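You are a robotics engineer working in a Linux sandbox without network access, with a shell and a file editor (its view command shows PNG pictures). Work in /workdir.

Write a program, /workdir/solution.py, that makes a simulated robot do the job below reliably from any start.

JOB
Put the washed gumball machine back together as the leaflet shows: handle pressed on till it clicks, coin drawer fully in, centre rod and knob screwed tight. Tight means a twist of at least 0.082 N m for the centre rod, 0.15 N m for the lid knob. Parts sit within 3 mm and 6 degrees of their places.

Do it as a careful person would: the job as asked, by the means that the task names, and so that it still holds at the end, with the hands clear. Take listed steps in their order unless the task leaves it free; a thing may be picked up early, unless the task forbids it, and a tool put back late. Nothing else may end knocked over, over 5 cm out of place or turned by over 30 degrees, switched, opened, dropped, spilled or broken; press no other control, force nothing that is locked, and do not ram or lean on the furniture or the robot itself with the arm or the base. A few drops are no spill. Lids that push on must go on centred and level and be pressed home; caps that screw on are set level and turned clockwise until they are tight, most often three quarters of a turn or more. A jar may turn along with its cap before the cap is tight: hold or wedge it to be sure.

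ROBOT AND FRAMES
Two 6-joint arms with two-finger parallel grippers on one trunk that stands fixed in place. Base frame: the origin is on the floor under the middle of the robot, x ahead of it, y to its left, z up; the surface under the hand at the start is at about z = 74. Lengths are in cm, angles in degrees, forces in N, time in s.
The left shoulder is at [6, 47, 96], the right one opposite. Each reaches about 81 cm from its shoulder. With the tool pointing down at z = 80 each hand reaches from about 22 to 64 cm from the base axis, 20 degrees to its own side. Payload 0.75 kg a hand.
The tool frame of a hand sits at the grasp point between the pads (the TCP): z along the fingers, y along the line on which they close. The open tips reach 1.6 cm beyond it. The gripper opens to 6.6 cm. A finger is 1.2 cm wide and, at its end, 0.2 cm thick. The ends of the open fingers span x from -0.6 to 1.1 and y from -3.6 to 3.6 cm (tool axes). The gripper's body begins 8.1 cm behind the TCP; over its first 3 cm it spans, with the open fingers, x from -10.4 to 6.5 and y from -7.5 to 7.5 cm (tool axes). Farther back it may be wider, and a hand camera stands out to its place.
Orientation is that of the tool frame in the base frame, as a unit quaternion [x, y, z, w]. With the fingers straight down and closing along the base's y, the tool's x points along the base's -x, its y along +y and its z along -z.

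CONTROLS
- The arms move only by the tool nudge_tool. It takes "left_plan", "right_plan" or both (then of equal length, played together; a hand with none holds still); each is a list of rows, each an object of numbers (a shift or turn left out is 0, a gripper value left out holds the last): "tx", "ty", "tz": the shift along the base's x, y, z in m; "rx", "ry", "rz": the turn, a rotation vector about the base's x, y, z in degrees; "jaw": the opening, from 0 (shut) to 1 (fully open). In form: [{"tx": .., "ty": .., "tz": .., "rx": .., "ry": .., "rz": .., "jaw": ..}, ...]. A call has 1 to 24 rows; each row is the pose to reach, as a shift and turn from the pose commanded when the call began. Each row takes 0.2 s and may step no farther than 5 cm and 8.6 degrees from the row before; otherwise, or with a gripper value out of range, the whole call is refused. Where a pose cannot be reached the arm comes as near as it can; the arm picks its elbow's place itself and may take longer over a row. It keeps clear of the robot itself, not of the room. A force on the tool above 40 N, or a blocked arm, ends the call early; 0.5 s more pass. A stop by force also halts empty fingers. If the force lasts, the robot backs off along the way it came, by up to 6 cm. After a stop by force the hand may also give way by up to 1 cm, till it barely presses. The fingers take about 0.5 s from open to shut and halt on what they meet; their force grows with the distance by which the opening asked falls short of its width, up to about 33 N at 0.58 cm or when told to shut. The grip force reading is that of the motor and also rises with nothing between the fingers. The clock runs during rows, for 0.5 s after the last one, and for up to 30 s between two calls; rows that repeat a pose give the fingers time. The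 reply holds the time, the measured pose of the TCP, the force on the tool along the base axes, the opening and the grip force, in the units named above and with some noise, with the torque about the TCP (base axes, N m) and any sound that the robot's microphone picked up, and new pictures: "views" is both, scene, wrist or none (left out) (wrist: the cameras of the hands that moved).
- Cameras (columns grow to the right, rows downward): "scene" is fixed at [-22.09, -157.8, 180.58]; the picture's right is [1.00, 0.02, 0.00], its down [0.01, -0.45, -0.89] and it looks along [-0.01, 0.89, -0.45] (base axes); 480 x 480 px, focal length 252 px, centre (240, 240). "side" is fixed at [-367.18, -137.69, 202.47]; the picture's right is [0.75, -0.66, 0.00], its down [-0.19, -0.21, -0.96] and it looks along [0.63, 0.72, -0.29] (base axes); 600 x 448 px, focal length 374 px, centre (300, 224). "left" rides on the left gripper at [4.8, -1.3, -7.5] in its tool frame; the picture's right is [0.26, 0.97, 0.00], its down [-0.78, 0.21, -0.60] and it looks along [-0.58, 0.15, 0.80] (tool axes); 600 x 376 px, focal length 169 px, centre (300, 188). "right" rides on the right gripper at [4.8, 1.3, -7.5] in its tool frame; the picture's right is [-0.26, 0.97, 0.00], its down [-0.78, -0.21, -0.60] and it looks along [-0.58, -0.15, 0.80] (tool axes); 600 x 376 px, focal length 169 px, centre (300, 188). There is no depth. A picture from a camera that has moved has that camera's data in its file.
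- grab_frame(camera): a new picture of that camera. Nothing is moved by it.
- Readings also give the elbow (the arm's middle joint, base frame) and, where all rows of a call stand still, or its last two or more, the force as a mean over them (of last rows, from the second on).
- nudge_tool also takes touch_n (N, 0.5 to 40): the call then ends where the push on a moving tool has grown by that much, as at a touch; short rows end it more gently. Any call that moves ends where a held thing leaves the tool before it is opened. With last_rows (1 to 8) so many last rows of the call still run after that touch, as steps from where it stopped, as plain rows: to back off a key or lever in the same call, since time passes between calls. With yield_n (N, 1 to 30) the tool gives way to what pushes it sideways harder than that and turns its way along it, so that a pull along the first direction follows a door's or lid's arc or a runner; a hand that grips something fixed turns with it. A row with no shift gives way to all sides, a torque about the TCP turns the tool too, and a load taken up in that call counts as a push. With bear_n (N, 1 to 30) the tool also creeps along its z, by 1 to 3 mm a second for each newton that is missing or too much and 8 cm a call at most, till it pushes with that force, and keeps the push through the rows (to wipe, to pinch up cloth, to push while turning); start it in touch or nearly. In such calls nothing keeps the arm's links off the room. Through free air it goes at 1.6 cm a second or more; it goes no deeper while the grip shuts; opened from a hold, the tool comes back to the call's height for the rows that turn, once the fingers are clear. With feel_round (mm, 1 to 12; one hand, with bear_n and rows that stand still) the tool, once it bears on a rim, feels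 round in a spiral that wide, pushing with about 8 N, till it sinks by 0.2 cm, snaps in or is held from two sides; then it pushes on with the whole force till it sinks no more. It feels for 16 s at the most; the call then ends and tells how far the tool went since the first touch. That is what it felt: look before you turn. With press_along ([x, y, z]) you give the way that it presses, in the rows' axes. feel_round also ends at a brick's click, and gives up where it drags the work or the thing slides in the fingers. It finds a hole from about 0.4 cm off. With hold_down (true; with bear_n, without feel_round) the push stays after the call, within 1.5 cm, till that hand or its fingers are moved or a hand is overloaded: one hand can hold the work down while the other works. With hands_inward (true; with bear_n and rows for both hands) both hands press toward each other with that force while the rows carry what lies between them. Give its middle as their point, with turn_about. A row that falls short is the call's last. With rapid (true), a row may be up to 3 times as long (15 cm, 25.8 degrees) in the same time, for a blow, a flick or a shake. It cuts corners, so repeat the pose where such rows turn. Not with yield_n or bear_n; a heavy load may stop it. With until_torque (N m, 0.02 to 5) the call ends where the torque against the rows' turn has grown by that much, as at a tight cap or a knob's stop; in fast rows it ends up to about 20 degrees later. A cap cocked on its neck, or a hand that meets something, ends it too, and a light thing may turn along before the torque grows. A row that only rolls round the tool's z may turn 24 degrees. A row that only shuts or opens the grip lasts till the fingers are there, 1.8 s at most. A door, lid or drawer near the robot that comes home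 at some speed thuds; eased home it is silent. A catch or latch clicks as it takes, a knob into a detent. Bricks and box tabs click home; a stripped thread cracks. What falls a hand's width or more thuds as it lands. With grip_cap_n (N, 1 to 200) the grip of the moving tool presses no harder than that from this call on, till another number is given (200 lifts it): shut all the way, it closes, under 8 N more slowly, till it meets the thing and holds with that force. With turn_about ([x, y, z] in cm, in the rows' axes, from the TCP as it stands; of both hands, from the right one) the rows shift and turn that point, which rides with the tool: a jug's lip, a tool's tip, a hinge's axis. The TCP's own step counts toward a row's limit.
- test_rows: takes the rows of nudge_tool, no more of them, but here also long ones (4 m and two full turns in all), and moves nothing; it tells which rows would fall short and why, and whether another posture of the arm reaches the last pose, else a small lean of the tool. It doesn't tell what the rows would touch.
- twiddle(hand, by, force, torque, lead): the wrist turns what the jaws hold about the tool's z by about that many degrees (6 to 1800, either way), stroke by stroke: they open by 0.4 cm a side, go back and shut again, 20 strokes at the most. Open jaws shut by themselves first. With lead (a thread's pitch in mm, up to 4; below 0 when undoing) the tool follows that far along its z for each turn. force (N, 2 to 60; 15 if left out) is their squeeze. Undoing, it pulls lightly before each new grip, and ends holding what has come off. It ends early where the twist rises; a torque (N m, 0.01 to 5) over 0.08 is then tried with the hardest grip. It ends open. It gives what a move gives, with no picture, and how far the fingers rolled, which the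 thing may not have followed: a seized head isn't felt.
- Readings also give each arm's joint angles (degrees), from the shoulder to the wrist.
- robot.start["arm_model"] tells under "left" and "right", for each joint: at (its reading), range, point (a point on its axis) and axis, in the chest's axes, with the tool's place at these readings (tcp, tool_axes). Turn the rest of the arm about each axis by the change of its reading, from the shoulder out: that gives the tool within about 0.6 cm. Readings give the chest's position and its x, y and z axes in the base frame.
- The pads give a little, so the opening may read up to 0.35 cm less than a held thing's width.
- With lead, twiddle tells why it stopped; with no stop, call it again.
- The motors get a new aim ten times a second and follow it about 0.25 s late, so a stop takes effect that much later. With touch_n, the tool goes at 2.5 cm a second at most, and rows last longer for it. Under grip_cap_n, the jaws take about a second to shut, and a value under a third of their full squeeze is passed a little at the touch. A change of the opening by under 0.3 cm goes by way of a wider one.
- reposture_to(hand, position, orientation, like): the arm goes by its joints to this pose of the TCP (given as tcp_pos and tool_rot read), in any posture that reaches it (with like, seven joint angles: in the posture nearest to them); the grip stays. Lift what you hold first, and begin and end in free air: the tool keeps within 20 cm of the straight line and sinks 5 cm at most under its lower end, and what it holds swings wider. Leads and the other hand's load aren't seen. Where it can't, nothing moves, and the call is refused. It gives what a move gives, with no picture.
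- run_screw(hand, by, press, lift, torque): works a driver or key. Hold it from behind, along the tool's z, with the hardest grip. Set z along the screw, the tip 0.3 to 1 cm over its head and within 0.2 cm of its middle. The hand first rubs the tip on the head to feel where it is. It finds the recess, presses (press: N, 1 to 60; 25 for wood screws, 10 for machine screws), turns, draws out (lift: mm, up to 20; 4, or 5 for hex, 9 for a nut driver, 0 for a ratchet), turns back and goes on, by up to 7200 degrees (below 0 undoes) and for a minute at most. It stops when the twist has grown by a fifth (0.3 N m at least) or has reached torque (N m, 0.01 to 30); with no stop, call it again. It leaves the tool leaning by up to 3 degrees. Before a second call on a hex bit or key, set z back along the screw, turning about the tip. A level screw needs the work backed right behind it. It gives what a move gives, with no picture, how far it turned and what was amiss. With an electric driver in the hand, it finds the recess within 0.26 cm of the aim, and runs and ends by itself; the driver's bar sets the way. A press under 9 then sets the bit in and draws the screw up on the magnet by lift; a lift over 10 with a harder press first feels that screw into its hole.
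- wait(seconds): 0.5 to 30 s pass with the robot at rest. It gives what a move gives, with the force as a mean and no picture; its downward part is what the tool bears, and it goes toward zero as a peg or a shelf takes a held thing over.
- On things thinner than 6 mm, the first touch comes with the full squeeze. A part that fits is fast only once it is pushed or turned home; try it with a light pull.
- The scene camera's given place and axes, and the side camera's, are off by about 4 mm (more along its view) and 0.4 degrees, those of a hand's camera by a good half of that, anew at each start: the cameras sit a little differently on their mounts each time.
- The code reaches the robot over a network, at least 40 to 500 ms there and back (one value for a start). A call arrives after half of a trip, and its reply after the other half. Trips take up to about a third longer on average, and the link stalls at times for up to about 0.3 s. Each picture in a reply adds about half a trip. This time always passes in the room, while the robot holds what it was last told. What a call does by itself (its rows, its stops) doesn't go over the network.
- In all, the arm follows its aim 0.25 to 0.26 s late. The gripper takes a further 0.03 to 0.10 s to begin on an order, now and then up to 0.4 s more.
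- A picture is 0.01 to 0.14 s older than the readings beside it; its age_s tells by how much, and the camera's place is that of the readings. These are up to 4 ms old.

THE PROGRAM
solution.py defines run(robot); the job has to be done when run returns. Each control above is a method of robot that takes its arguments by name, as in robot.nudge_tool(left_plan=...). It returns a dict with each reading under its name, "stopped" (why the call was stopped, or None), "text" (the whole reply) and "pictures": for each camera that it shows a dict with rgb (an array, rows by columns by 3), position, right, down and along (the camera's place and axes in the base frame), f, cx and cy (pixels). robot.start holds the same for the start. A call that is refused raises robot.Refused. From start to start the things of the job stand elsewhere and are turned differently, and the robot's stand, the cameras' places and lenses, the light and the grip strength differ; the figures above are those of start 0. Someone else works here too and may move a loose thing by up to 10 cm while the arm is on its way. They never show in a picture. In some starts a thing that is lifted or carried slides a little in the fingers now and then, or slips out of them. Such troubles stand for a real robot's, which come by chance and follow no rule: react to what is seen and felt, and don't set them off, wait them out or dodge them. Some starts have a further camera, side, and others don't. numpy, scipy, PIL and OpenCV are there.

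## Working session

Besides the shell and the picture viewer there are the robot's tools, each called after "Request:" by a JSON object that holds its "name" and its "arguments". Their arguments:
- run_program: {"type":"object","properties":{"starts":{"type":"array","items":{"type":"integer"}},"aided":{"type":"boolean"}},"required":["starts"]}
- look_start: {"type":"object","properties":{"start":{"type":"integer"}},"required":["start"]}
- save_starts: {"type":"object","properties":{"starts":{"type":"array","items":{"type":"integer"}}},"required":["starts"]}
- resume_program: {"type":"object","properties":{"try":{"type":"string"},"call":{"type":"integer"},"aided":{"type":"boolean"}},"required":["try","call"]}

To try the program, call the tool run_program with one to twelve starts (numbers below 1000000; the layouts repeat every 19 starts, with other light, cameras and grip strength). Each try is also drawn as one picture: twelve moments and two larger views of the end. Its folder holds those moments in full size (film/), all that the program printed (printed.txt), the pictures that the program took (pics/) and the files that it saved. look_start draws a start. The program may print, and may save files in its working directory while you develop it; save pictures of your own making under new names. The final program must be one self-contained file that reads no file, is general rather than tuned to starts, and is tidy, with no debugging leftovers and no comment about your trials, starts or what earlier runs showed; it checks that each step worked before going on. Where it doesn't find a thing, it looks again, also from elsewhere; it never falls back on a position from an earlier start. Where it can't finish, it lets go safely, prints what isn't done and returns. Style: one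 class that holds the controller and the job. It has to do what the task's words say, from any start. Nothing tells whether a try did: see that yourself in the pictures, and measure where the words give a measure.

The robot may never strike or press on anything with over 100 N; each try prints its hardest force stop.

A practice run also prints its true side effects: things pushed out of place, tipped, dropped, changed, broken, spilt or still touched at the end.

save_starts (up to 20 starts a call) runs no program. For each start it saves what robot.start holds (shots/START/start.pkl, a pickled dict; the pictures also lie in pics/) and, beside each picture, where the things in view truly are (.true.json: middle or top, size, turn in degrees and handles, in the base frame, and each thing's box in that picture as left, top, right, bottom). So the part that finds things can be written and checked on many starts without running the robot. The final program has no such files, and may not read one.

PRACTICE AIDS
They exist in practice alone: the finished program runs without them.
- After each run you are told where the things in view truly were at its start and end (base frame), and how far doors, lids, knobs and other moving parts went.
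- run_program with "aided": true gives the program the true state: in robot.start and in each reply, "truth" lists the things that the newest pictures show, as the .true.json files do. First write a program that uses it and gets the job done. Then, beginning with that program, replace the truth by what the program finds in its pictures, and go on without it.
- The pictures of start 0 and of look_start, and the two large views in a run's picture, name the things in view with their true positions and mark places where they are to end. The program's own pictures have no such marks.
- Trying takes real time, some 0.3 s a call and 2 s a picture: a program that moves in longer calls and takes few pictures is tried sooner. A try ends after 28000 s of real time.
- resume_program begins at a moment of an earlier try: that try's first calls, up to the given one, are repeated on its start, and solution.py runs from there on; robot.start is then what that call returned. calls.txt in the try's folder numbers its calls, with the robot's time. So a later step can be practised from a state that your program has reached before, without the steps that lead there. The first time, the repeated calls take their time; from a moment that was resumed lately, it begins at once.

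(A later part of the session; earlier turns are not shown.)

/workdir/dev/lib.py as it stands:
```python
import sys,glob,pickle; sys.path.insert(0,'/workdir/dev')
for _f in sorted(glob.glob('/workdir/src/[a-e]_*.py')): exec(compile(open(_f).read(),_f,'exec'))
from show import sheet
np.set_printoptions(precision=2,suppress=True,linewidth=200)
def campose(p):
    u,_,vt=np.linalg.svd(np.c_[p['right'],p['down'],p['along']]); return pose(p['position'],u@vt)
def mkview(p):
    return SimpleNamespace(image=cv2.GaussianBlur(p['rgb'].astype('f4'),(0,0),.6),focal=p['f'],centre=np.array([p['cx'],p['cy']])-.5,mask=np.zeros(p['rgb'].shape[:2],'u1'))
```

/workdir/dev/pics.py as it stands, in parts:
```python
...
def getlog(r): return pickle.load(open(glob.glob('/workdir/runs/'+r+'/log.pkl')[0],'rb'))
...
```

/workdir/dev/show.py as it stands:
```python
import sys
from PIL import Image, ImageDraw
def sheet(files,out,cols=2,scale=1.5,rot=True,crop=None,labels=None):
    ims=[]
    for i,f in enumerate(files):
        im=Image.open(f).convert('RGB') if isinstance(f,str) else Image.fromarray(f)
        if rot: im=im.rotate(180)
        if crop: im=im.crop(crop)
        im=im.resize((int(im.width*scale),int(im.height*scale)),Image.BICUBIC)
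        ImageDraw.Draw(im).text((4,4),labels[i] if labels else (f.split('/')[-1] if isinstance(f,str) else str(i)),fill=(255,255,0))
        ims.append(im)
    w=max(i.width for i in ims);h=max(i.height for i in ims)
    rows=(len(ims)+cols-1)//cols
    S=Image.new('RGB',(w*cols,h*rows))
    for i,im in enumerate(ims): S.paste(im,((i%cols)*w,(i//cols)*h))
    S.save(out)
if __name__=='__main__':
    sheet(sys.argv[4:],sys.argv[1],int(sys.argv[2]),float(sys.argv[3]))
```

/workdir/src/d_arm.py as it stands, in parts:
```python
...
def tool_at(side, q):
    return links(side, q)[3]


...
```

```bash
cd /workdir; cat src/h_planning.py src/i_handling.py src/j_fitting.py
```

```text
    # ------------------------------------------------------------ choosing grasps and places

    def stances(self, arm, name, places, choice, way=4 * Z, close=(), body=None, careful=True):
        """For each place of a part and each grasp: the postures at it, backed off from it and shifted by way, and their cost."""
        tools = places[:, None] @ choice.tool
        q = postures(arm.side, np.stack([tools, tools @ shift(z=-4), pose(np.reshape(way, (-1, 1, 3))) @ tools], 2))
        room = np.where(np.nan_to_num(np.abs(q - q[..., :1, :]).max((-1, -2)), nan=99) < 60, leeway(q).min(-1), -99)
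        cost = 4 * np.exp(-np.maximum(room, 0) / 9) + 3 * (q[..., 0, 4] < 0) + 0.0001 * q[..., 0, 3] ** 2
        cost = np.where(room > 1.5, cost, np.inf)
        q, cost = np.where((cost[0] <= cost[1])[..., None, None], q[0], q[1]), cost.min(0)
        obstacles = self.obstacles([name], close, body) if careful else self.obstacles(PARTS, ())[1:]
        for opening in np.unique(choice.opening):
            good = np.isfinite(cost) & (choice.opening == opening)
            if good.any():
                free = self.clearance(arm, q[good], hand_balls(arm.side, opening), obstacles, alone=True)[1].min((1, 2))
                cost[good] += np.where(free > 0.2, 3 * np.exp(-np.maximum(free, 0) / 0.7), np.inf)
        return q, cost

    def fittings(self, arm, name, body):
        """For each final grasp of a part: the best turn of its seat, the posture before it, and the cost."""
        choice, way, depth, turns = GRASPS[name][GRASPS[name].final], ENTRIES[name].way, ENTRIES[name].depth, seats(name)
        q, cost = self.stances(arm, name, body @ turns, choice, body[:3, :3] @ way * (depth + 2), ['body'] + self.fitted, body)
        cost[self.room_for(name, body @ pose(np.outer([0, depth / 2, depth + 2], way)) @ turns[0], ['body'] + self.fitted).min() < 0.4] = np.inf
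        if name in TIGHT:
            cost += np.nan_to_num(SIDES[arm.side] * q[..., 0, 5] / 150 + 1)
        best, each = cost.argmin(0), np.arange(len(choice))
        return turns[best], q[best, each, 2], cost[best, each] + choice.cost

    def plan_fitting(self, name, body, places=None):
        """For each place of a part, the cheapest way to take it from there into the machine in one grasp."""
        places, choice = self.where(name)[None] if places is None else places, GRASPS[name][GRASPS[name].final]
        plans = [SimpleNamespace(cost=np.inf)] * len(places)
        for arm in self.arms.values():
            turns, there, cost = self.fittings(arm, name, body)
            good = np.flatnonzero(np.isfinite(cost))
            q, total = self.stances(arm, name, places, choice[good]) if len(good) else ((), ())
            for n, row in enumerate(total):
                k = (row + cost[good]).argmin()
                if row[k] + cost[good[k]] < plans[n].cost:
                    plans[n] = SimpleNamespace(arm=arm, grasp=choice[good[k]], before=q[n, k, 1], seat=turns[good[k]],
                                               there=there[good[k]], cost=row[k] + cost[good[k]])
        return plans

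    def room_for(self, name, places, skip=()):
        """How far a part would be from other things at each of these places."""
        balls = balls_of(PARTS[name].solids)
        points = carry(places, balls[:, :3])
        return np.min([(distance_to(block, carry(inverse(place), points)) - balls[:, 3]).min(-1)
                       for place, block, _ in self.obstacles([name, *skip])[1:]], 0)

    def on_table(self, places):
        return np.array([cv2.pointPolygonTest(self.work_area, (x, y), False) >= 0 for x, y in places[:, :2, 3].tolist()])

    def plan_move(self, name, body, avoid=()):
        """The best way to put a part down elsewhere, from where it can go into the machine; avoid lists poses of the body."""
        count, lie = 700, self.spots[name].lie
        low, high = self.work_area.reshape(-1, 2).min(0), self.work_area.reshape(-1, 2).max(0)
        x, y = self.random.uniform(low, high, (count, 2)).T
        places = shift(x, y, self.estimate[36]) @ spin(Z, self.random.uniform(0, 360, count)) @ lie
        room = self.room_for(name, places)
        for other in avoid:
            room = np.minimum(room, norm((places - other)[:, :2, 3]) - SWEEP - PARTS[name].reach)
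        far = np.min([norm(places[:, :2, 3] - shoulder(side)[:2]) for side in SIDES], 0)
        keep = np.flatnonzero((room > 1.5) & (far < 62) & self.on_table(places))[:9000 // len(GRASPS[name])]
        places, plans = places[keep], []
        later = np.minimum([plan.cost for plan in self.plan_fitting(name, body, places)], 14 + 0.1 * np.abs(places[:, 1, 3]))
        later += 3 * np.exp(-room[keep] / 2) + 0.02 * norm((places - self.where(name))[:, :3, 3])
        for arm in self.arms.values():
            q, cost = (v[0] for v in self.stances(arm, name, self.where(name)[None], GRASPS[name]))
            cost += GRASPS[name].cost
            good = np.argsort(cost)[:min(np.isfinite(cost).sum(), 24)]
            if len(good) and len(places):
                there, total = self.stances(arm, name, places, GRASPS[name][good])
                total += cost[good] + later[:, None]
                n, k = np.unravel_index(total.argmin(), total.shape)
                plans.append(SimpleNamespace(arm=arm, grasp=GRASPS[name][good[k]], before=q[good[k], 1], target=places[n],
                                             there=there[n, k, 2], cost=total[n, k]))
        return min(plans, key=lambda plan: plan.cost, default=SimpleNamespace(cost=np.inf))

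    def ease_of_fitting(self, name, bodies):
        """Rough cost of fitting a part for each pose of the body, with a price for having to put it down on the way."""
        choice, way, depth, costs = GRASPS[name][GRASPS[name].final], ENTRIES[name].way, ENTRIES[name].depth, []
        for arm in self.arms.values():
            taking = np.minimum(self.stances(arm, name, self.where(name)[None], choice)[1], 5)
            fitting = self.stances(arm, name, bodies @ PARTS[name].seat, choice, bodies[:, :3, :3] @ way * (depth + 2), careful=False)[1]
            costs.append((taking + fitting + choice.cost).min(1))
        return np.minimum(np.min(costs, 0), 30)

    def in_the_way(self, bodies):
        """For each loose part, whether the body with what is fitted to it would touch it at these poses."""
        balls = np.concatenate([np.c_[carry(PARTS[name].seat, b[:, :3]), b[:, 3]] for name in ['body'] + self.fitted
                                for b in [balls_of(PARTS[name].solids)]])
        balls = balls[balls[:, 2] < 4]
        points = carry(bodies, balls[:, :3])
        return {name: np.min([(distance_to(block, carry(inverse(self.where(name)), points)) - balls[:, 3]).min(-1)
                              for block in PARTS[name].solids], 0) < (2.5 if name == 'globe' else 1.3)
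                for name in self.lying() if name != 'body'}

    def plan_station(self, names):
        """Where the body should stand for fitting these parts: its poses on the way there, and the parts in that way."""
        now, sides = self.where('body'), [name for name in names if name in SIDE_PARTS]
        x, y, angle = grid(np.arange(31, 58, 2.5), np.arange(-21, 22, 3.5), np.arange(-180, 180, 15) if sides else [0, -20, 20])
        steps = np.r_[np.zeros((1, 3)), np.c_[x - now[0, 3], y - now[1, 3], angle]]
        bodies = shift(*steps[:, :2].T) @ now @ spin(Z, steps[:, 2])
        near, far = np.sort([norm(bodies[:, :2, 3] - shoulder(side)[:2]) for side in SIDES], 0)
        cost = (np.maximum(near - 51, 0) ** 2 / 6 + np.maximum(far - 59, 0) ** 2 / 20) * (0.25 if sides else 1)
        cost += 0.04 * norm(steps[:, :2]) + 0.006 * np.abs(steps[:, 2]) + 2 * steps.any(1) + 99 * (steps.any(1) & ~self.on_table(bodies))
        for name in SIDE_PARTS:
            if name not in self.fitted:
                cost += self.ease_of_fitting(name, bodies) * (1 if name in names else 0.15)
        blocked = self.in_the_way(bodies)
        rough = cost + sum((20 if name in ('rest', 'rod') else 2.5) * hit for name, hit in blocked.items()) * steps.any(1)
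        best = SimpleNamespace(cost=np.inf)
        for k in np.argsort(rough)[:120]:
            if rough[k] >= best.cost:
                break
            part = np.linspace(0, 1, 2 + int(norm(steps[k, :2]) / 1.5 + abs(steps[k, 2]) / 10))
            for turned in (part, np.clip(2 * part - 1, 0, 1), np.clip(2 * part, 0, 1)):
                way = shift(*np.outer(steps[k, :2], part)) @ now @ spin(Z, turned * steps[k, 2])
                hits = [name for name, hit in self.in_the_way(way).items() if hit[1:].sum() > hit[0] * min(3, len(way) - 1)] if k else []
                total = cost[k] + sum(20 if name in ('rest', 'rod') else 2.5 for name in hits)
                if total < best.cost:
                    self.ignored = hits
                    total += sum(12 * (min(self.fittings(arm, name, bodies[k])[2].min() for arm in self.arms.values()) > 8) for name in sides)
                    self.ignored = []
                if total < best.cost:
                    best = SimpleNamespace(cost=total, way=way if k else way[:1], hits=hits)
        return best

    def plan_drag(self, way):
        """The grasp on the body's wall that takes it farthest along its way."""
        plans = []
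        choice = GRASPS['body']
        choice = choice[choice.tool[:, 1, 3] > -3] if 'chute' in self.fitted else choice
        for arm in self.arms.values():
            q, cost = self.stances(arm, 'body', way, choice, way=Z, close=self.fitted, careful=False)
            cost[0] = self.stances(arm, 'body', way[:1], choice, way=Z, close=self.fitted)[1][0]
            smooth = np.abs(np.diff(q[:, :, 0], axis=0, prepend=q[:1, :, 0])).max(-1) < 40
            good = np.cumprod(np.isfinite(cost) & smooth, 0).astype(bool)
            total = np.where(good, cost, 0).max(0) + choice.cost + 30 * (1 - good.mean(0)) + 99 * ~good[1]
            k = total.argmin()
            plans.append(SimpleNamespace(arm=arm, grasp=choice[k], before=q[0, k, 1], way=way[good[:, k]], cost=total[k]))
        return min(plans, key=lambda plan: plan.cost)

    # ------------------------------------------------------------ picking up and putting down

    def sight(self, arm, name, doubt=None, needed=True):
        """Takes a picture and gives the part's pose; doubt tells how far it may have been pushed since the last look."""
        if doubt:
            self.new_spot(name, self.where(name), doubt)
        view = arm.view = self.picture(arm)
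        if arm.held and not self.measure_held(view):
            raise RuntimeError('the %s is not in the hand as it was' % PARTS[arm.held].title)
        place = self.measure(view, name)
        if place is None and needed:
            raise RuntimeError('the %s is not where it was' % PARTS[name].title)
        return self.where(name) if place is None else place

    def take(self, name, plan):
        """Shuts the fingers on a part."""
        arm, grasp = plan.arm, plan.grasp
        if not self.other(arm).held:
            self.park(self.other(arm))
        self.travel(arm, plan.before, grasp.opening)
        for back in (1.8, 0):
            place = self.sight(arm, name)
            self.slide(arm, place @ grasp.tool @ shift(z=-back))
        self.settle(arm, place @ grasp.tool, within=0.08, tries=5)
        self.grip(arm, 0)
        if not max(-0.45, 0.05 - grasp.width) < arm.gap - grasp.width < (1 if name == 'body' else 0.35):
            raise RuntimeError('the %s was missed' % PARTS[name].title)
        pinch = pose(grasp.pinch)
        astray = step_between(pinch, inverse(self.tool(arm)) @ place @ grasp.tool @ pinch)
        arm.hold = moved(pinch, astray * (1, 0, 1, 0, 1, 0)) @ inverse(grasp.tool @ pinch)  # the fingers centre and square it
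        arm.held, arm.grasp, arm.held_gap, arm.clearness = name, grasp, arm.gap, 0.6

    def pick(self, name, plan):
        arm = plan.arm
        self.take(name, plan)
        self.slide(arm, shift(z=3) @ self.tool(arm), pace=1, free=False)
        if not self.measure_held(self.picture(arm), GRIPPED):
            raise RuntimeError('the %s is not in the hand' % PARTS[name].title)

    def let_go(self, arm, spare=None, back=4):
        arm.held = None
        self.grip(arm, arm.grasp.opening if spare is None else arm.gap + spare)
        self.slide(arm, self.tool(arm) @ shift(z=-back), free=False)

    def move(self, name, plan):
        """Puts a part down elsewhere on the table."""
        if not np.isfinite(plan.cost):
            raise RuntimeError('the %s is out of reach' % PARTS[name].title)
        arm = plan.arm
        self.pick(name, plan)
        self.travel(arm, posture_near(arm.side, shift(z=3) @ plan.target @ inverse(arm.hold), plan.there))
        self.measure_held(self.picture(arm))
        self.slide(arm, shift(z=0.5) @ plan.target @ inverse(arm.hold), pace=1)
        self.slide(arm, shift(z=-0.2) @ plan.target @ inverse(arm.hold), pace=0.3, free=False)
        self.new_spot(name, self.tool(arm) @ arm.hold, (0.4, 0.4, 4))
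        self.let_go(arm)
        self.sight(arm, name)

    def drag(self, plan):
        """Draws the body over the table by its wall; it is too heavy to lift."""
        arm = plan.arm
        self.take('body', plan)
        for leg in np.array_split(plan.way[1:], -(-len(plan.way[1:]) // 5)):
            hold, path = arm.hold, [self.angles(arm)]
            for place in leg:
                path.append(posture_near(arm.side, place @ inverse(hold), path[-1]))
            self.follow(arm, self.paced(arm, np.array(path), 1), free=False)
            if not self.measure_held(self.picture(arm), spread(0.3, 0.3, 0.1, 1.5, 1.5, 6)):
                break
        now = self.tool(arm) @ arm.hold
        if norm((leg[-1] - now)[:2, 3]) > 0.7:
            self.slide(arm, shift(*1.6 * (leg[-1] - now)[:2, 3]) @ self.tool(arm), pace=1, free=False)
        self.follow(arm, self.angles(arm)[None], free=False)
        self.new_spot('body', self.tool(arm) @ arm.hold, (0.6, 0.6, 6))
        self.let_go(arm)
        self.sight(arm, 'body')

    def bring_body(self, names):
        """Clears the way and drags the body to where these parts are easy to fit."""
        for _ in range(5):
            station = self.plan_station(names)
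            if len(station.way) < 2:
                return
            for name in station.hits:
                self.move(name, self.plan_move(name, station.way[-1], station.way))
            plan = self.plan_drag(station.way)
            if len(plan.way) < 2:
                raise RuntimeError('the body is out of reach')
            self.drag(plan)
            if len(plan.way) == len(station.way):
                return

    def fetch(self, name):
        """Picks a part up so that it can be fitted, putting it down in a better place first if need be."""
        for limit in (7, 10, 14, np.inf):
            plan = self.plan_fitting(name, self.where('body'))[0]
            if plan.cost < limit:
                break
            detour = self.plan_move(name, self.where('body'))
            if plan.cost < detour.cost + 2:
                break
            self.move(name, detour)
        if not np.isfinite(plan.cost):
            raise RuntimeError('no grasp takes the %s into the machine' % PARTS[name].title)
        self.pick(name, plan)
        plan.name, plan.door = name, ENTRIES[name]
        return plan

    # ------------------------------------------------------------ putting parts in
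    # A job holds the arm, the part's name, entry (door) and seat, and the body's pose as that arm's camera sees it.

    def aimed(self, job, out, aside=0, tilt=(0, 0, 0)):
        """The tool's pose that has the held part this far out of its seat."""
        nose = carry(job.seat, job.door.nose)
        return job.body @ pose(nose + job.door.way * out + aside, turn(tilt)) @ pose(-nose) @ job.seat @ inverse(job.arm.hold)

    def offset(self, job):
        """Where the held part's nose is from its place in the seat, in the body's axes."""
        return carry(inverse(job.body) @ self.tool(job.arm) @ job.arm.hold, job.door.nose) - carry(job.seat, job.door.nose)

    def fit_in_machine(self, view, name, place, doubt):
        """Fits a part that should have this pose on or in the machine."""
        camera = self.camera(view)
        found = fit(view, PARTS[name].model, inverse(camera) @ place, doubt, self.blockers(view, name))
        found.place = camera @ found.seen
        return found

    def review(self, job, doubt=(0.15, 0.15, 1.2)):
        """Looks at the held part and the machine."""
        job.body = self.sight(job.arm, 'body', doubt, needed=job.name not in ('ring', 'globe', 'lid', 'knob'))
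        guide = job.door.guide
        if guide != 'body':
            found = self.fit_in_machine(job.arm.view, guide, job.body @ PARTS[guide].seat, spread(0.08, 0.4))
            if found.worth > 0.4:
                job.body = found.place @ inverse(PARTS[guide].seat)

    def present(self, job):
        """Brings the held part up to its entry."""
        arm, first = job.arm, job.door.stages[0]
        job.body = self.where('body')
        self.travel(arm, posture_near(arm.side, self.aimed(job, job.door.depth + 2), job.there))
        self.review(job, None)
        self.slide(arm, self.aimed(job, job.door.depth + first.out + 0.4, first.aside, first.tilt), pace=1)
        self.review(job, None)

    def enter(self, job, depth):
        """Tries the entry with short, light pushes, each a little aside of the last, till the part goes in."""
        arm, door = job.arm, job.door
        first, last = door.stages[0], door.stages[-1]
        for attempt in range(16):
            a, b = 0.55 * attempt ** 0.55 * np.array([np.cos(2.4 * attempt), np.sin(2.4 * attempt)])
            aside = door.play * (a * np.roll(door.way, 1) + b * np.roll(door.way, 2))
            for step in door.stages[:-1]:
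                self.settle(arm, self.aimed(job, depth + step.out, aside + step.aside, step.tilt), carry(arm.hold, door.nose),
                            step.within, job.body[:3, :3], free=step is first)
                self.offset(job)
            self.slide(arm, self.aimed(job, depth + last.out, aside + last.aside, last.tilt), pace=0.2, free=False)
            self.review(job)
            if self.offset(job) @ door.way < depth + 0.45 * last.out:
                return
            self.slide(arm, self.aimed(job, depth + first.out + 0.2, aside + first.aside, first.tilt), pace=0.5, free=False)
        raise RuntimeError('the %s does not go in' % PARTS[job.name].title)
```

```bash
cd /workdir; cat dev/devbase.py dev/common.py dev/x6.py dev/x7.py dev/sub.py dev/n.sh dev/sc.sh dev/pp.py dev/fake.py dev/truth.py dev/plantest.py
```

```text
# ======== development only
import pickle, sys, time, traceback
np.set_printoptions(precision=2, suppress=True, linewidth=220)
NAMES={'gumball machine body':'body','coin drawer':'drawer','gumball chute':'chute','coin plate':'plate','turning handle':'handle','dispensing wheel':'wheel','baffle plate':'baffle','centre rod':'rod','globe ring':'ring','gumball globe':'globe','globe lid':'lid','lid knob':'knob','rod rest':'rest','leaflet':'leaflet'}
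_LOG=[]; _REC=[]; _WR=[]; _OUT=[]; _DEV=SimpleNamespace(me=None,calls=0,truth={},pics=0)
def note(*a):
    me=_DEV.me
    _OUT.append('[%d c%d p%d] '%(me.reply['time_s'] if me and hasattr(me,'reply') else 0,_DEV.calls,_DEV.pics)+' '.join(('%.2f'%x if isinstance(x,(float,np.floating)) else str(x)) for x in a))
def true_pose(t):
    n=NAMES.get(t['name'],t['name'])
    return pose((t['centre'][0],t['centre'][1],t['foot_top_z'][0]))@spin(Z,t['yaw'])@shift(0,.4*(n=='body'))
class Spy:
    def __init__(s,robot): s.r=robot; s.start=robot.start; s.Refused=robot.Refused; s.keep(robot.start)
    def keep(s,r):
        for t in r.get('truth') or []: _DEV.truth[NAMES.get(t['name'],t['name'])]=t
        _DEV.now={NAMES.get(t['name'],t['name']):t for t in r.get('truth') or []}
    def __getattr__(s,k):
        def f(*a,**kw):
            _DEV.calls+=1
            r=getattr(s.r,k)(*a,**kw)
            if k=='grab_frame':
                s.keep(r); _DEV.pics+=1; _DEV.rgb=r['pictures'][kw['camera']]
            extra=[l for l in r['text'].split('\n') if l and not l.startswith(('time_s','left_','right_','chest','left joints','right joints','truth','stops so far'))]
            if k!='grab_frame' and (extra or r['stopped']): note('  <%s>'%k,(' / '.join(extra) or r['stopped']).replace('(the readings are from after the stop)','')[:300])
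            return r
        return f
_fit=fit
def fit(view,model,expected,doubt,blockers=NO_FACES):
    t=time.process_time(); f=_fit(view,model,expected,doubt,blockers)
    me=_DEV.me; name=next((k for k,p in PARTS.items() if p.model is model),'machine' if model is getattr(me,'machine',None) else 'other')
    if hasattr(view,'entry'):
        view.entry['fits'].append(dict(name=name,fitted=list(me.fitted),expected=expected,doubt=doubt,seen=f.seen,score=f.worth,worth=f.worth,evidence=f.evidence,blockers=blockers.astype('f2'),uv=edges_in(view,model,f.seen,blockers).uv.astype('f4'),knowledge=f.knowledge))
    note('   fit',name,'pic',getattr(view,'number',-1),'score',f.worth,'weight',f.weight,'share',f.share,'off',step_between(expected,f.seen),'sd',np.sqrt(np.diag(doubt)).round(1))
    return f
class Dev(Assembler):
    def __init__(self,robot):
        _DEV.me=self; super().__init__(robot)
    def picture(self,arm):
        view=super().picture(arm); view.number=len(_LOG)
        view.entry=dict(side=arm.side,rgb=cv2.imencode('.png',_DEV.rgb['rgb'])[1],f=view.focal,centre=view.centre,read=view.read,gap=arm.gap,mount=self.mount(arm),camera=self.camera(view),truth=_DEV.now,fits=[],held=arm.held,hold=getattr(arm,'hold',None),call=_DEV.calls,lead=arm.aim-arm.read)
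        _LOG.append(view.entry); return view
    def learn_friction(self,arm,way,shortfall,distance):
        _REC.append(dict(side=arm.side,way=way,short=shortfall,dist=distance,read=arm.read,fr=arm.friction.copy(),g=gravity_loads(arm.side,arm.read),held=arm.held)); super().learn_friction(arm,way,shortfall,distance)
    def send(self,arm,*a,**k):
        ok=super().send(arm,*a,**k); _WR.append(dict(side=arm.side,aim=arm.aim,read=arm.read,known=arm.aim_known,F=self.reply[arm.side+'_contact_force'],M=self.reply[arm.side+'_moment'],held=arm.held,ok=ok,call=_DEV.calls)); return ok
    def offset(self,fit):
        o=super().offset(fit); note('     offset',sys._getframe(1).f_code.co_name,o,rotvec(inverse(fit.body)@self.tool(fit.arm)@fit.arm.hold@inverse(fit.seat)).round(1),(np.array(self.reply[fit.arm.side+'_contact_force'])@fit.body[:3,:3]).round(0)); return o
    def from_truth(self):
        for n,t in _DEV.truth.items():
            if n in PARTS and n not in self.spots: self.new_spot(n,true_pose(t),(.5,.5,4),lie=shift(z=.9*(n=='rod')))
    def tell(self,*names):
        for n in names:
            t=_DEV.now.get(n)
            if t: note('   truth',n,t['centre'],'yaw',t['yaw'],'tilt',t['tilt'],t['foot_top_z'])
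def checkpoint(label,**extra):
    me=_DEV.me; note('CHECKPOINT',label,'call',_DEV.calls)
    pickle.dump((_DEV.calls,_DEV.truth,{k:v for k,v in me.__dict__.items() if k not in('robot','reply') and not callable(v)},extra),open('cp_%s.pkl'%label,'wb'))
def restore(robot,path):
    import glob
    me=Dev.__new__(Dev); _DEV.me=me; _DEV.calls,_DEV.truth,state,_DEV.extra=pickle.load(open(glob.glob('/workdir/runs/'+path+'.pkl')[0],'rb')); me.__dict__.update(state); me.robot=Spy(robot)
    if 'right_tcp_pos' in robot.start: me.take_readings(robot.start)
    else: me.take_readings(me.robot.wait(seconds=.5))
    return me
def dev_run(robot,job,resume=None):
    t0=time.time(); me=None
    try:
        me=restore(robot,resume) if resume else Dev(Spy(robot)); job(me)
    except Exception: note('EXC',' < '.join('%s:%d'%(f.name,f.lineno) for f in traceback.extract_tb(sys.exc_info()[2])[::-1]),repr(sys.exc_info()[1])); print('EXC',repr(sys.exc_info()[1]))
    note('real',time.time()-t0,'cpu',time.process_time())
    open('notes.txt','w').write('\n'.join(_OUT)+'\n')
    pickle.dump(dict(log=_LOG,rec=_REC,wr=_WR,state=me and {k:v for k,v in me.__dict__.items() if k not in('robot','machine','reply','survey') and not callable(v)}),open('log.pkl','wb'))
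def calibrate(me,arm,n=4):
    done=[]
    for k in range(n):
        q,eyes=me.viewpoints(arm,carry(me.where('body'),(0,0,5)),[19,24,32],[35,50,65,80],margin=4 if k<2 else 2.5)
        q=q[me.random.permutation(len(q))[:120]]
        seen,doubt=me.foresee(arm,me.readings_for(arm,q),'body')
        gain=np.log(np.linalg.det(np.eye(6)+np.linalg.inv(np.array([seen_from(s,READING_NOISE)+spread(.02,.1) for s in seen]))@doubt))
        cost=me.effort(arm,q)-(gain if k else 0)+.15*norm(seen[:,:3,3])+sum(5*(norm(q-d)<40) for d in done)
        done.append(q[cost.argmin()]); me.travel(arm,done[-1])
        v=me.picture(arm); me.from_truth(); me.measure(v,'body')
def begin(me):
    me.from_truth(); R,L=me.arms['right'],me.arms['left']
    me.backdrop=shift(max(me.where(n)[0,3] for n in me.spots)+9,0,74)@spin(Y,25)
    area(me); me.park(L); calibrate(me,R); me.park(R); calibrate(me,L); me.park(L)
    return R,L
def rel(me,arm,name,body):
    return step_between(body@PARTS[name].seat,me.tool(arm)@arm.hold)
def trel(name):
    b,t=_DEV.now.get('body'),_DEV.now.get(name)
    if b and t: note('      TRUE',name,'in body',carry(inverse(true_pose(b)),t['centre']),'yaw',wrap(t['yaw']-b['yaw']),'tilt',t['tilt'],'body',b['centre'],b['yaw'],b['tilt'])
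def area(me):
    me.ignored=[]; me.work_area=cv2.convexHull(np.array([me.where(n)[:2,3] for n in me.spots]+[(35,-15),(35,15)],np.float32))
def push(me,fit,stops):
    arm=fit.arm; h0=arm.hold
    for d in stops:
        me.slide(arm,me.aimed(fit,d),pace=.4,free=False); f=me.reply[arm.side+'_contact_force']; 
        me.review(fit); p=inverse(fit.body)@me.tool(arm)@arm.hold
        note('  at',d,'rel',p[:3,3]-fit.seat[:3,3],rotvec(p@inverse(fit.seat)).round(1),'F',(np.array(f)@fit.body[:3,:3]).round(0),'hold',step_between(h0,arm.hold).round(1)); trel(arm.held)
def done(me,name):
    me.fitted.append(name); me.machine=sampled(join(PARTS['body'].shape,*[placed(PARTS[n].seat,PARTS[n].shape) for n in me.fitted]),.4); checkpoint(name)
def got(me,name):
    for k in range(4):
        try: plan=me.fetch(name); me.present(plan); break
        except RuntimeError as e:
            note('TROUBLE',e,[a.gap for a in me.arms.values()])
            arm=[a for a in me.arms.values() if np.abs(me.angles(a)-PARKED).max()>9][0]
            if arm.held: raise
            me.reposture(arm,me.angles(arm)); me.grip(arm,3+arm.gap); me.slide(arm,me.tool(arm)@shift(z=-6)); me.picture(arm); me.tell(name); t=_DEV.truth[name]
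            if t['tilt']>5: raise
            me.new_spot(name,true_pose(t),(.5,.5,4))
    note(name,plan.arm.side,plan.cost,'gap',plan.arm.gap,'hold',step_between(inverse(plan.grasp.tool),plan.arm.hold)); return plan
def Mz(me,arm): return np.array(me.reply[arm.side+'_moment'])@me.tool(arm)[:3,2]
def wrist(me,arm,deg,step=20,**kw):
    n=int(abs(deg)/step)+1; z=tool_at(arm.side,arm.aim)[:3,2]; aim=arm.aim.copy(); known=arm.aim_known
    rows=[dict(zip(('rx','ry','rz'),(z*a).tolist())) for a in list(np.linspace(0,deg,n+1)[1:])+[deg]*3]
    r0=arm.read[5]; me.command('nudge_tool',arm,**{arm.side+'_plan':rows},**kw)
    if not me.reply['stopped']: aim[5]+=SIDES[arm.side]*deg; arm.aim,arm.aim_known=aim,known
    return SIDES[arm.side]*(arm.read[5]-r0)
def say(me,arm,name,*a):
    m=Mz(me,arm); gf=me.reply[arm.side+'_grasp_force']; F=np.array(me.reply[arm.side+'_contact_force']).round(0); me.picture(arm); t=_DEV.now.get(name,{}); b=_DEV.now.get('body',{})
    note(*a,'M',m,'q6',SIDES[arm.side]*arm.read[5],'lag',SIDES[arm.side]*(arm.aim-arm.read)[5],'gap',arm.gap,'gf',gf,'F',F,'yaw',t.get('yaw'),t.get('foot_top_z'),'body',b.get('yaw'),'rod',_DEV.now.get('rod',{}).get('yaw'),'z',me.tool(arm)[2,3])
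def screwtest(me,plan,mode):
    arm=plan.arm; name=plan.name; s=SIDES[arm.side]; arm.held=None; total=0; width=arm.gap; cap=10 if name=='rod' else 14
    me.slide(arm,shift(z=-.15)@me.tool(arm),pace=.3,free=False)
    if mode=='twiddle':
        total+=wrist(me,arm,min(120,160-s*arm.read[5])); me.grip(arm,width+1.2); wrist(me,arm,-60*round((s*arm.read[5]+30)/60)); say(me,arm,name,'centred',total)
        for k in range(4):
            me.command('twiddle',arm,hand=arm.side,by=1200,lead=1,force=12,torque=TIGHT[name]*1.6); say(me,arm,name,'twiddle')
            if 'twist' in me.reply['text']: break
        me.reposture(arm,me.angles(arm)); me.grip(arm,width+1.2)
    else:
        me.grip(arm,0,cap)
        for k in range(12):
            total+=wrist(me,arm,160-s*arm.read[5],15,until_torque=.12); st=me.reply['stopped']; say(me,arm,name,'stroke',total)
            if st: me.reposture(arm,me.angles(arm))
            me.grip(arm,width+1.2); me.slide(arm,shift(z=-.08)@me.tool(arm),free=False); wrist(me,arm,-60*int((s*arm.read[5]+165)/60),23)
            if st: break
            me.grip(arm,0,cap)
    if s*arm.read[5]>0: wrist(me,arm,-180)
    for cap in (8,8,12,12,18,18)+((25,200,200,200) if mode=='over' else ()):
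        me.grip(arm,0,cap); wrist(me,arm,12,3); say(me,arm,name,'cap',cap)
    me.follow(arm,me.angles(arm)[None],free=False); arm.held=name
def brace(me,arm):
    o=me.other(arm); body=me.where('body'); G=GRASPS['body']; G=G[G.tool[:,1,3]>-3]
    q,cost=(v[0] for v in me.stances(o,'body',body[None],G,way=Z,close=me.fitted)); cost=cost+G.cost+(np.abs(G.tool[:,0,3])>3)*3
    for k in np.argsort(cost)[:np.isfinite(cost).sum()]:
        if me.clearance(o,q[k],hand_balls(o.side,3),[])[1].min()>2: break
    else: raise RuntimeError('no brace')
    note('brace',cost[k],G.tool[k][:3,3]); me.take('body',SimpleNamespace(arm=o,grasp=G[k],before=q[k,1])); o.held=None; return o
def job(me):
    R,L=begin(me); me.from_truth(); area(me); key=round(me.where('body')[0,3])
    mode={27:'over',58:'twiddle',40:'own',52:'own'}.get(key) if abs(wrap(heading(me.where('body'))-20))>5 else None
    def put(name,stops,spare=None):
        plan=got(me,name); me.enter(plan,plan.door.depth)
        if name=='wheel': me.enter(plan,2.0)
        push(me,plan,stops); me.let_go(plan.arm,spare); me.picture(plan.arm); trel(name); done(me,name)
    if not mode:
        me.fitted.append('drawer'); me.bring_body(['chute','plate','handle']); me.fitted.pop(); me.tell('body')
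        put('chute',[6,3,.5,-.2]); put('plate',[3,1,-.2],.4)
        plan=got(me,'handle'); arm=plan.arm; me.enter(plan,plan.door.depth); push(me,plan,[0,-.5])
        o=brace(me,arm); push(me,plan,[-.3,-1,-1.7,-2.5,-3.3,-4,0]); me.follow(arm,me.angles(arm)[None],free=False); me.let_go(arm,1.2); me.picture(arm); trel('handle'); me.let_go(o); me.picture(arm); trel('handle')
    else:
        me.bring_body(['wheel']); me.tell('body')
        put('wheel',[-.2]); put('baffle',[-.2])
        plan=got(me,'rod'); arm=plan.arm; me.enter(plan,plan.door.depth); push(me,plan,[.1,-.1])
        screwtest(me,plan,mode); me.let_go(arm,back=6); me.picture(arm); trel('rod'); PARTS['rod'].seat[2,3]=_DEV.now['rod']['foot_top_z'][0]-74; done(me,'rod')
        for name,stops in (('ring',[3,.7,-.3]),('globe',[3,1,0,-.5]),('lid',[2,1.2,.5,0,-.5])):
            plan=got(me,name)
            if name=='lid': me.enter(plan,2.5)
            push(me,plan,stops); me.let_go(plan.arm); me.picture(plan.arm); trel(name)
            t=_DEV.now[name]; PARTS[name].seat[2,3]=t['foot_top_z'][0]-74; me.tell(name); done(me,name)
        PARTS['knob'].seat[2,3]=PARTS['lid'].seat[2,3]+2.3
        plan=got(me,'knob'); arm=plan.arm; push(me,plan,[1,.7,.4,.1,-.2])
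        screwtest(me,plan,'over' if mode=='over' else 'own'); me.let_go(arm,back=6); me.picture(arm); me.tell('knob','lid','rod','globe','ring')
def run(robot): dev_run(robot,job)
def twist(me,arm,n=4):
    v=[]
    for k in range(n):
        me.take_readings(me.robot.wait(seconds=.5)); v.append(-np.array(me.reply[arm.side+'_moment'])@me.tool(arm)[:3,2])
    return np.array(v)
def say(me,arm,name,*a,pic=True):
    m=twist(me,arm); F=np.array(me.reply[arm.side+'_contact_force']).round(0)
    if pic: me.picture(arm)
    t=_DEV.now.get(name,{}); b=_DEV.now.get('body',{})
    note(*a,'M %.3f sd %.3f'%(m.mean(),m.std(ddof=1)),'q6',SIDES[arm.side]*arm.read[5],'lag',SIDES[arm.side]*(arm.aim-arm.read)[5],'gap',arm.gap,'F',F,*(('yaw',t.get('yaw'),t.get('foot_top_z'),'body',b.get('yaw'),b.get('tilt'),'rod',_DEV.now.get('rod',{}).get('yaw')) if pic else ()),'z',me.tool(arm)[2,3]); return m.mean()
def screwtest(me,plan,over):
    arm=plan.arm; name=plan.name; s=SIDES[arm.side]; total=0; width=arm.gap
    def press(n): me.follow(arm,me.angles(arm)[None],free=False,force=-n*Z)
    def regrip():
        arm.held=None; me.grip(arm,width+1.2); me.follow(arm,me.angles(arm)[None],free=False); me.roll(arm,-60*int((s*arm.read[5]+165)/60))
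        view=me.picture(arm); me.new_spot('body',me.where('body'),(.3,.3,4)); b=me.measure(view,'body'); T=me.tool(arm)
        f=me.fit_in_machine(view,name,T@arm.hold,spread(.15,.15,.1,.5,.5,4)); d=carry(inverse(T),carry(f.place,(0,0,plan.grasp.tool[2,3]-.8)))
        note('  axis in tool',d,'in body',None if b is None else (inverse(b)@f.place)[:3,3])
        if f.worth>.45: me.settle(arm,T@shift(d[0]-.08,d[1],0),within=.07,tries=3)
        me.grip(arm,0); arm.held=name
    for k in range(12):
        press(6); r0=arm.read[5]; ok=me.roll(arm,160-s*arm.read[5],8.3,until_torque=.1); total+=s*(arm.read[5]-r0)
        if not ok: me.reposture(arm,me.angles(arm))
        say(me,arm,name,'stroke',total)
        if not ok or s*arm.read[5]>100: regrip()
        if not ok:
            press(12); n=0
            for j in range(14):
                me.roll(arm,2 if j<10 else 6,1); m=say(me,arm,name,'step',pic=j%4==1); n+=m>.16
                if n>1 and not over: break
            if n>1: break
    me.follow(arm,me.angles(arm)[None],free=False)
def job(me):
    R,L=begin(me); me.from_truth(); area(me); key=round(me.where('body')[0,3])
    def put(name,stops,spare=None):
        plan=got(me,name); me.enter(plan,plan.door.depth)
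        if name=='wheel': me.enter(plan,2.0)
        push(me,plan,stops); me.let_go(plan.arm,spare); me.picture(plan.arm); trel(name); done(me,name)
    me.bring_body(['wheel']); me.tell('body')
    put('wheel',[-.2]); put('baffle',[-.2])
    plan=got(me,'rod'); arm=plan.arm; me.enter(plan,plan.door.depth); push(me,plan,[.75,.45])
    screwtest(me,plan,key==27); me.let_go(arm,back=6); me.sight(arm,'body',(.5,.5,20),False); trel('rod'); done(me,'rod')
    for name,stops in (('ring',[3,.7,-.3]),('globe',[3,1,0,-.5]),('lid',[2.6,1.9,1.2,.5,0,-.5])):
        plan=got(me,name)
        push(me,plan,stops); me.let_go(plan.arm); me.picture(plan.arm); trel(name)
        t=_DEV.now[name]; PARTS[name].seat[2,3]=t['foot_top_z'][0]-74; me.tell(name); done(me,name)
    PARTS['knob'].seat[2,3]=PARTS['lid'].seat[2,3]+2.3
    plan=got(me,'knob'); arm=plan.arm; push(me,plan,[1,.7,.4,.1])
    screwtest(me,plan,key in(27,52)); me.let_go(arm,back=6); me.picture(arm); me.tell('knob','lid','rod','globe','ring')
def run(robot): dev_run(robot,job)
def sub(f,a,b,c=1):
    f='/workdir/'+f; s=open(f).read(); assert a in s,(f,a[:70]); open(f,'w').write(s.replace(a,b,c))
def cut(f,a,b,new):
    f='/workdir/'+f; s=open(f).read(); i=s.index(a); j=s.index(b,i+1) if b else len(s); open(f,'w').write(s[:i]+new+s[j:])
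#!/bin/bash
# notes of a run; second argument: pattern to drop
d=$(ls -d /workdir/runs/$1* | head -1); grep -v -E "${2:-fit }" $d/notes.txt | sed -E 's/ +/ /g; s/\[ /[/g; s/ \]/]/g' | cut -c1-${3:-210}
#!/bin/bash
grep " fit " $(ls -d /workdir/runs/$1* | head -1)/notes.txt | awk '{printf "%s%s:%s ", substr($5,1,2),$7,substr($9,3)}'; echo
# python dev/pp.py run:id ... [zoom=name]
exec(open('/workdir/dev/pics.py').read().split("if __name__")[0])
o=dict(zoom=None,cols=3,w=600,h=376,dots=1,gamma=.7); ims=[];lab=[];C={}
for a in sys.argv[1:]:
    if '=' in a: k,v=a.split('='); o[k]=v if k=='zoom' else eval(v)
for a in [a for a in sys.argv[1:] if ':' in a]:
    r,ids=a.split(':'); r=r.replace('s','_start'); L=getlog(r)['log']
    for i in ids.split(','):
        e=L[int(i)]; F={}
        for f in e['fits']:
            if f['name'] not in F or f['evidence']>F[f['name']]['evidence']: F[f['name']]=f
        ims.append(overlay(dict(e,fits=list(F.values())),o['zoom'],o['gamma'],(o['w'],o['h']),o['dots'])); lab.append('%s:%d %s '%(r[-7:],int(i)%len(L),e['side'][0])+' '.join('%s %.2f'%(f['name'],f['worth']) for f in F.values()))
sheet(ims,'/tmp/a.png',o['cols'],1,False,labels=lab)
# a kinematic stand-in for the robot, to catch slips in the code before a real try
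import sys,pickle,os
src=open('/workdir/solution.py').read(); G={'__name__':'s'}; exec(compile(src,'solution.py','exec'),G); globals().update({k:v for k,v in G.items() if not k.startswith('__')})
sys.path.insert(0,'/workdir/dev'); from truth import layout
class Fake:
    class Refused(Exception): pass
    def __init__(s,n):
        s.start=pickle.load(open(f'/workdir/shots/{n}/start.pkl','rb')); s.start['truth']=list(layout(n).values())
        s.q={h:read_angles(h,s.start) for h in SIDES}; s.gap={h:6.6 for h in SIDES}; s.t=0
    def rep(s):
        r=dict(time_s=s.t,stopped=None,text='',truth=s.start['truth'])
        for h in SIDES:
            _,f,_,T=links(h,s.q[h]); r.update({h+'_tcp_pos':T[:3,3],h+'_tool_rot':Rotation.from_matrix(T[:3,:3]).as_quat(),h+'_elbow':f[:3,3],h+'_joint angles':np.insert(s.q[h],2,0),h+'_finger_gap':s.gap[h],h+'_contact_force':[0,0,0],h+'_moment':[0,0,0],h+'_grasp_force':0})
        return r
    def nudge_tool(s,**kw):
        for h in SIDES:
            rows=kw.get(h+'_plan',[]); T0=last=tool_at(h,s.q[h]); assert len(rows)<=24
            for r in rows:
                T=pose(T0[:3,3]+100*np.array([r['tx'],r['ty'],r['tz']]),turn([r['rx'],r['ry'],r['rz']])@T0[:3,:3]); d=step_between(last,T); last=T
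                assert norm(d[:3])<=5 and norm(d[3:])<=8.6,d
                s.q[h]=posture_near(h,T,s.q[h]); s.t+=.2
                if 'jaw' in r: s.gap[h]=r['jaw']*6.6
        return s.rep()
    def reposture_to(s,hand,position,orientation,like): s.q[hand]=np.delete(like,2); return s.rep()
    def grab_frame(s,camera): return dict(pictures=s.start['pictures'],text='',stopped=None,truth=s.start['truth'])
    def __getattr__(s,k): return lambda **kw:s.rep()
os.chdir('/tmp'); G['run'](Fake(int(sys.argv[1])))
import json,glob
NAMES={'gumball machine body':'body','coin drawer':'drawer','gumball chute':'chute','coin plate':'plate','turning handle':'handle','dispensing wheel':'wheel','baffle plate':'baffle','centre rod':'rod','globe ring':'ring','gumball globe':'globe','globe lid':'lid','lid knob':'knob','rod rest':'rest','leaflet':'leaflet'}
def layout(s):
    T={}
    for f in glob.glob(f'/workdir/shots/{s}/pics/*.true.json'):
        d=json.load(open(f))
        for t in (d if isinstance(d,list) else d.get('things',d)): T[NAMES[t['name']]]=t
    return T
# planning only, on the true layouts
import sys,time,pickle
src=''.join(open(f).read() for f in sorted(__import__('glob').glob('/workdir/src/[a-y]_*.py')))+open('/workdir/dev/devbase.py').read()+open('/workdir/dev/common.py').read()
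exec(compile(src,'all','exec')); sys.path.insert(0,'/workdir/dev'); from truth import layout
class P(Assembler):
    def find_mount(s,arm,p): arm.mount=inverse(tool_at(arm.side,arm.read))@given_pose(p)
    def move(s,name,plan):
        if not np.isfinite(plan.cost): raise RuntimeError('no move '+name)
        out.append('mv:%s(%s %.0f)'%(name,plan.arm.side[0],plan.cost)); s.new_spot(name,plan.target)
    def drag(s,plan): e=plan.way[-1]; out.append('DRAG(%s %.0f,%.0f,%.0f c%.0f)'%(plan.arm.side[0],e[0,3],e[1,3],heading(e),plan.cost)); s.new_spot('body',e)
    def pick(s,name,plan): out.append('%s:%s%.1f'%(name,plan.arm.side[0],plan.cost))
for n in eval(sys.argv[1]):
    t=time.time(); out=[]; me=P(SimpleNamespace(start=pickle.load(open(f'/workdir/shots/{n}/start.pkl','rb'))))
    T=layout(n)
    for k,v in T.items():
        if k in PARTS: me.new_spot(k,true_pose(v),lie=shift(z=.9*(k=='rod')))
    if 'rest' not in T: me.new_spot('rest',true_pose(T['rod']),lie=np.eye(4))
    me.backdrop=shift(max(me.where(n)[0,3] for n in me.spots)+9,0,74)@spin(Y,25); area(me); b=me.where('body'); out.append('(%.0f,%.0f,%.0f)'%(b[0,3],b[1,3],heading(b)))
    for names in (['drawer'],['chute','plate','handle'],['wheel','baffle','rod','ring','globe','lid','knob']):
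        try: me.bring_body(names)
        except RuntimeError as e: out.append('!!'+str(e))
        for k in names:
            if k not in me.spots: continue
            try: me.fetch(k)
            except RuntimeError as e: out.append('!!'+str(e))
            me.fitted.append(k)
    print(n,' '.join(out),'%.0fs'%(time.time()-t),flush=True)
```

```bash
cd /workdir; ls runs | tail -30; ls runs/023_start4; head -c 1500 runs/023_start4/calls.txt; echo; dev/n.sh 023_start4 | head -20; cat dev/pics.py
```

```text
008_start7
008_start9
009_start0
010_start0
010_start1
011_start0
012_start0
013_start0
014_start0
015_start0
016_start5
017_start5
018_start4
018_start5
019_start1
020_start4
020_start5
021_start16
021_start2
021_start4
021_start5
022_start10
022_start13
022_start3
022_start4
022_start6
022_start9
023_start4
023_start6
023_start9
calls.txt
film
film.png
log.pkl
notes.txt
pics
printed.txt
solution.py
1 1.2 s reposture_to
2 5.1 s nudge_tool
3 6.0 s reposture_to
4 8.8 s nudge_tool
5 8.8 s grab_frame
6 13.7 s nudge_tool
7 13.8 s grab_frame
8 19.3 s nudge_tool
9 24.3 s nudge_tool
10 24.3 s grab_frame
11 30.5 s nudge_tool
12 30.6 s grab_frame
13 34.0 s nudge_tool
14 37.1 s nudge_tool
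15 42.1 s nudge_tool
16 42.2 s grab_frame
17 45.6 s nudge_tool
18 45.7 s grab_frame
19 50.0 s nudge_tool
20 50.0 s grab_frame
21 54.6 s nudge_tool
22 54.6 s grab_frame
23 58.3 s nudge_tool
24 61.5 s nudge_tool
25 67.0 s nudge_tool
26 67.0 s grab_frame

[67 c26 p9] EXC sight:1365 < take:1375 < drag:1415 < bring_body:1442 < job:1668 < dev_run:1584 RuntimeError('the body is not where it was')
[67 c26 p9] real 46.84 cpu 7.12
# python dev/pics.py RUN ids... : overlays of the fits
exec(open('/workdir/dev/lib.py').read())
def overlay(e,zoom=None,gamma=.7,size=(600,376),dots=True):
    im=(255*(cv2.imdecode(e['rgb'],1)/255.)**gamma).astype('u1'); W,H=size
    fits=e['fits'] if zoom in(None,'all') else [f for f in e['fits'] if f['name']==zoom][-1:]
    u=np.concatenate([f['uv'] for f in fits]+[np.zeros((0,2))])
    c,s=np.array([300,188.]),W/600
    if zoom and len(u)>3:
        c=(u.min(0)+u.max(0))/2; s=min(6,(np.array(size)/((u.max(0)-u.min(0))*1.1+16)).min())
    im=cv2.warpAffine(im,np.array([[s,0,W/2-s*c[0]],[0,s,H/2-s*c[1]]]),size,flags=cv2.INTER_CUBIC)
    for k,f in enumerate(e['fits'] if dots else []):
        for q in f['uv']: cv2.circle(im,tuple(np.round((np.array(size)/2+s*(q-c))*16).astype(int).tolist()),10 if s<1.5 else 14,[(0,255,255),(0,255,0),(255,0,255),(255,255,0)][k%4],-1,cv2.LINE_AA,4)
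    return im
def getlog(r): return pickle.load(open(glob.glob('/workdir/runs/'+r+'/log.pkl')[0],'rb'))
if __name__=='__main__':
    L=getlog(sys.argv[1])['log']; ids=[]; o=dict(zoom=None,cols=3,w=600,h=376,dots=1,gamma=.7)
    for a in sys.argv[2:]:
        if '=' in a: k,v=a.split('='); o[k]=v if k=='zoom' else eval(v)
        elif '-' in a[1:]: ids+=range(int(a.split('-')[0]),int(a.split('-')[1])+1)
        else: ids.append(int(a))
    ids=[i for i in ids if i<len(L)]
    sheet([overlay(L[i],o['zoom'],o['gamma'],(o['w'],o['h']),o['dots']) for i in ids],'/tmp/a.png',o['cols'],1,False,labels=['%d %s '%(i,L[i]['side'][0])+' '.join('%s %.2f'%(f['name'],f['score']) for f in L[i]['fits']) for i in ids])
```

```bash
cd /workdir; cat > /tmp/c.py <<'E'
exec(open('/workdir/dev/pics.py').read().split("if __name__")[0])
for r in ['023_start4','022_start4','021_start4','020_start4','018_start4']:
    try: L=getlog(r)['log']
    except Exception as e: print(r,e); continue
    print(r)
    for i,e in enumerate(L[:9]):
        t=e['truth'].get('body'); print(' ',i,e['side'],e['call'],t and (t['centre'],t['yaw']),tool_at(e['side'],e['read'])[:3,3].round(0))
E
OMP_NUM_THREADS=1 python /tmp/c.py; cat dev/lib.py; cat runs/023_start4/printed.txt | head
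```

```text
023_start4
  0 right 5 ([27.2, 0.5, 78.5], -161.0) [30. -1. 90.]
  1 right 7 ([27.2, 0.5, 78.5], -161.0) [ 28. -21.  90.]
  2 right 10 ([27.2, 0.5, 78.5], -161.0) [15.  1. 89.]
  3 right 12 ([29.6, -5.7, 78.5], -157.0) [30. -6. 87.]
  4 left 16 ([29.6, -5.7, 78.5], -157.0) [28.  5. 88.]
  5 left 18 ([29.6, -5.7, 78.5], -157.0) [34.  8. 90.]
  6 left 20 ([29.6, -5.7, 78.5], -157.0) [31.  3. 89.]
  7 left 22 ([29.6, -5.7, 78.5], -157.0) [33.  3. 88.]
  8 left 26 ([29.6, -5.7, 78.5], -157.0) [26.  5. 86.]
022_start4
  0 right 5 ([27.2, 0.5, 78.5], -161.0) [29. -1. 90.]
  1 right 7 ([27.2, 0.5, 78.5], -161.0) [17. -6. 90.]
  2 right 10 ([27.2, 0.5, 78.5], -161.0) [21.  4. 87.]
  3 right 12 ([27.2, 0.5, 78.5], -161.0) [34. -2. 87.]
  4 left 16 ([27.2, 0.5, 78.5], -161.0) [29.  4. 89.]
  5 left 19 ([27.2, 0.5, 78.5], -161.0) [19.  1. 92.]
  6 left 22 ([27.2, 0.5, 78.5], -161.0) [34.  6. 84.]
  7 left 24 ([27.2, 0.5, 78.5], -161.0) [29. -1. 89.]
  8 right 29 ([27.2, 0.5, 78.5], -161.0) [28. -5. 86.]
021_start4
  0 right 5 ([27.2, 0.5, 78.5], -161.0) [30. -1. 90.]
  1 right 7 ([27.2, 0.5, 78.5], -161.0) [17. -6. 90.]
  2 right 10 ([27.2, 0.5, 78.5], -161.0) [21.  4. 87.]
  3 right 12 ([27.2, 0.5, 78.5], -161.0) [34. -2. 87.]
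  4 left 16 ([27.2, 0.5, 78.5], -161.0) [26.  0. 89.]
  5 left 18 ([27.2, 0.5, 78.5], -161.0) [35.  9. 88.]
  6 left 21 ([27.2, 0.5, 78.5], -161.0) [23.  0. 88.]
  7 left 23 ([27.2, 0.5, 78.5], -161.0) [15. -1. 89.]
  8 right 28 ([27.2, 0.5, 78.5], -161.0) [28. -5. 86.]
020_start4
  0 right 5 ([27.2, 0.5, 78.5], -161.0) [30. -1. 90.]
  1 right 7 ([27.2, 0.5, 78.5], -161.0) [ 28. -21.  90.]
  2 right 10 ([27.2, 0.5, 78.5], -161.0) [22. -2. 88.]
  3 right 13 ([27.2, 0.5, 78.5], -161.0) [21.  4. 88.]
  4 left 17 ([27.2, 0.5, 78.5], -161.0) [28.  5. 88.]
  5 left 20 ([27.2, 0.5, 78.5], -161.0) [ 9.  6. 93.]
  6 left 23 ([27.2, 0.5, 78.5], -161.0) [34.  6. 84.]
  7 left 26 ([27.2, 0.5, 78.5], -161.0) [26. -2. 89.]
  8 right 31 ([27.2, 0.5, 78.5], -161.0) [28. -5. 86.]
018_start4
  0 right 5 ([27.2, 0.5, 78.5], -161.0) [30. -1. 90.]
  1 right 7 ([27.2, 0.5, 78.5], -161.0) [17. -6. 90.]
  2 right 10 ([27.2, 0.5, 78.5], -161.0) [ 8. -7. 91.]
  3 right 13 ([27.2, 0.5, 78.5], -161.0) [30. -6. 87.]
  4 left 17 ([27.2, 0.5, 78.5], -161.0) [28.  5. 88.]
  5 left 20 ([27.2, 0.5, 78.5], -161.0) [19. -3. 92.]
  6 left 23 ([27.2, 0.5, 78.5], -161.0) [34.  6. 84.]
  7 left 26 ([27.2, 0.5, 78.5], -161.0) [31. 13. 86.]
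  8 right 31 ([27.2, 0.5, 78.5], -161.0) [28. -5. 86.]
import sys,glob,pickle; sys.path.insert(0,'/workdir/dev')
for _f in sorted(glob.glob('/workdir/src/[a-e]_*.py')): exec(compile(open(_f).read(),_f,'exec'))
from show import sheet
np.set_printoptions(precision=2,suppress=True,linewidth=200)
def campose(p):
    u,_,vt=np.linalg.svd(np.c_[p['right'],p['down'],p['along']]); return pose(p['position'],u@vt)
def mkview(p):
    return SimpleNamespace(image=cv2.GaussianBlur(p['rgb'].astype('f4'),(0,0),.6),focal=p['f'],centre=np.array([p['cx'],p['cy']])-.5,mask=np.zeros(p['rgb'].shape[:2],'u1'))
EXC RuntimeError('the body is not where it was')
```

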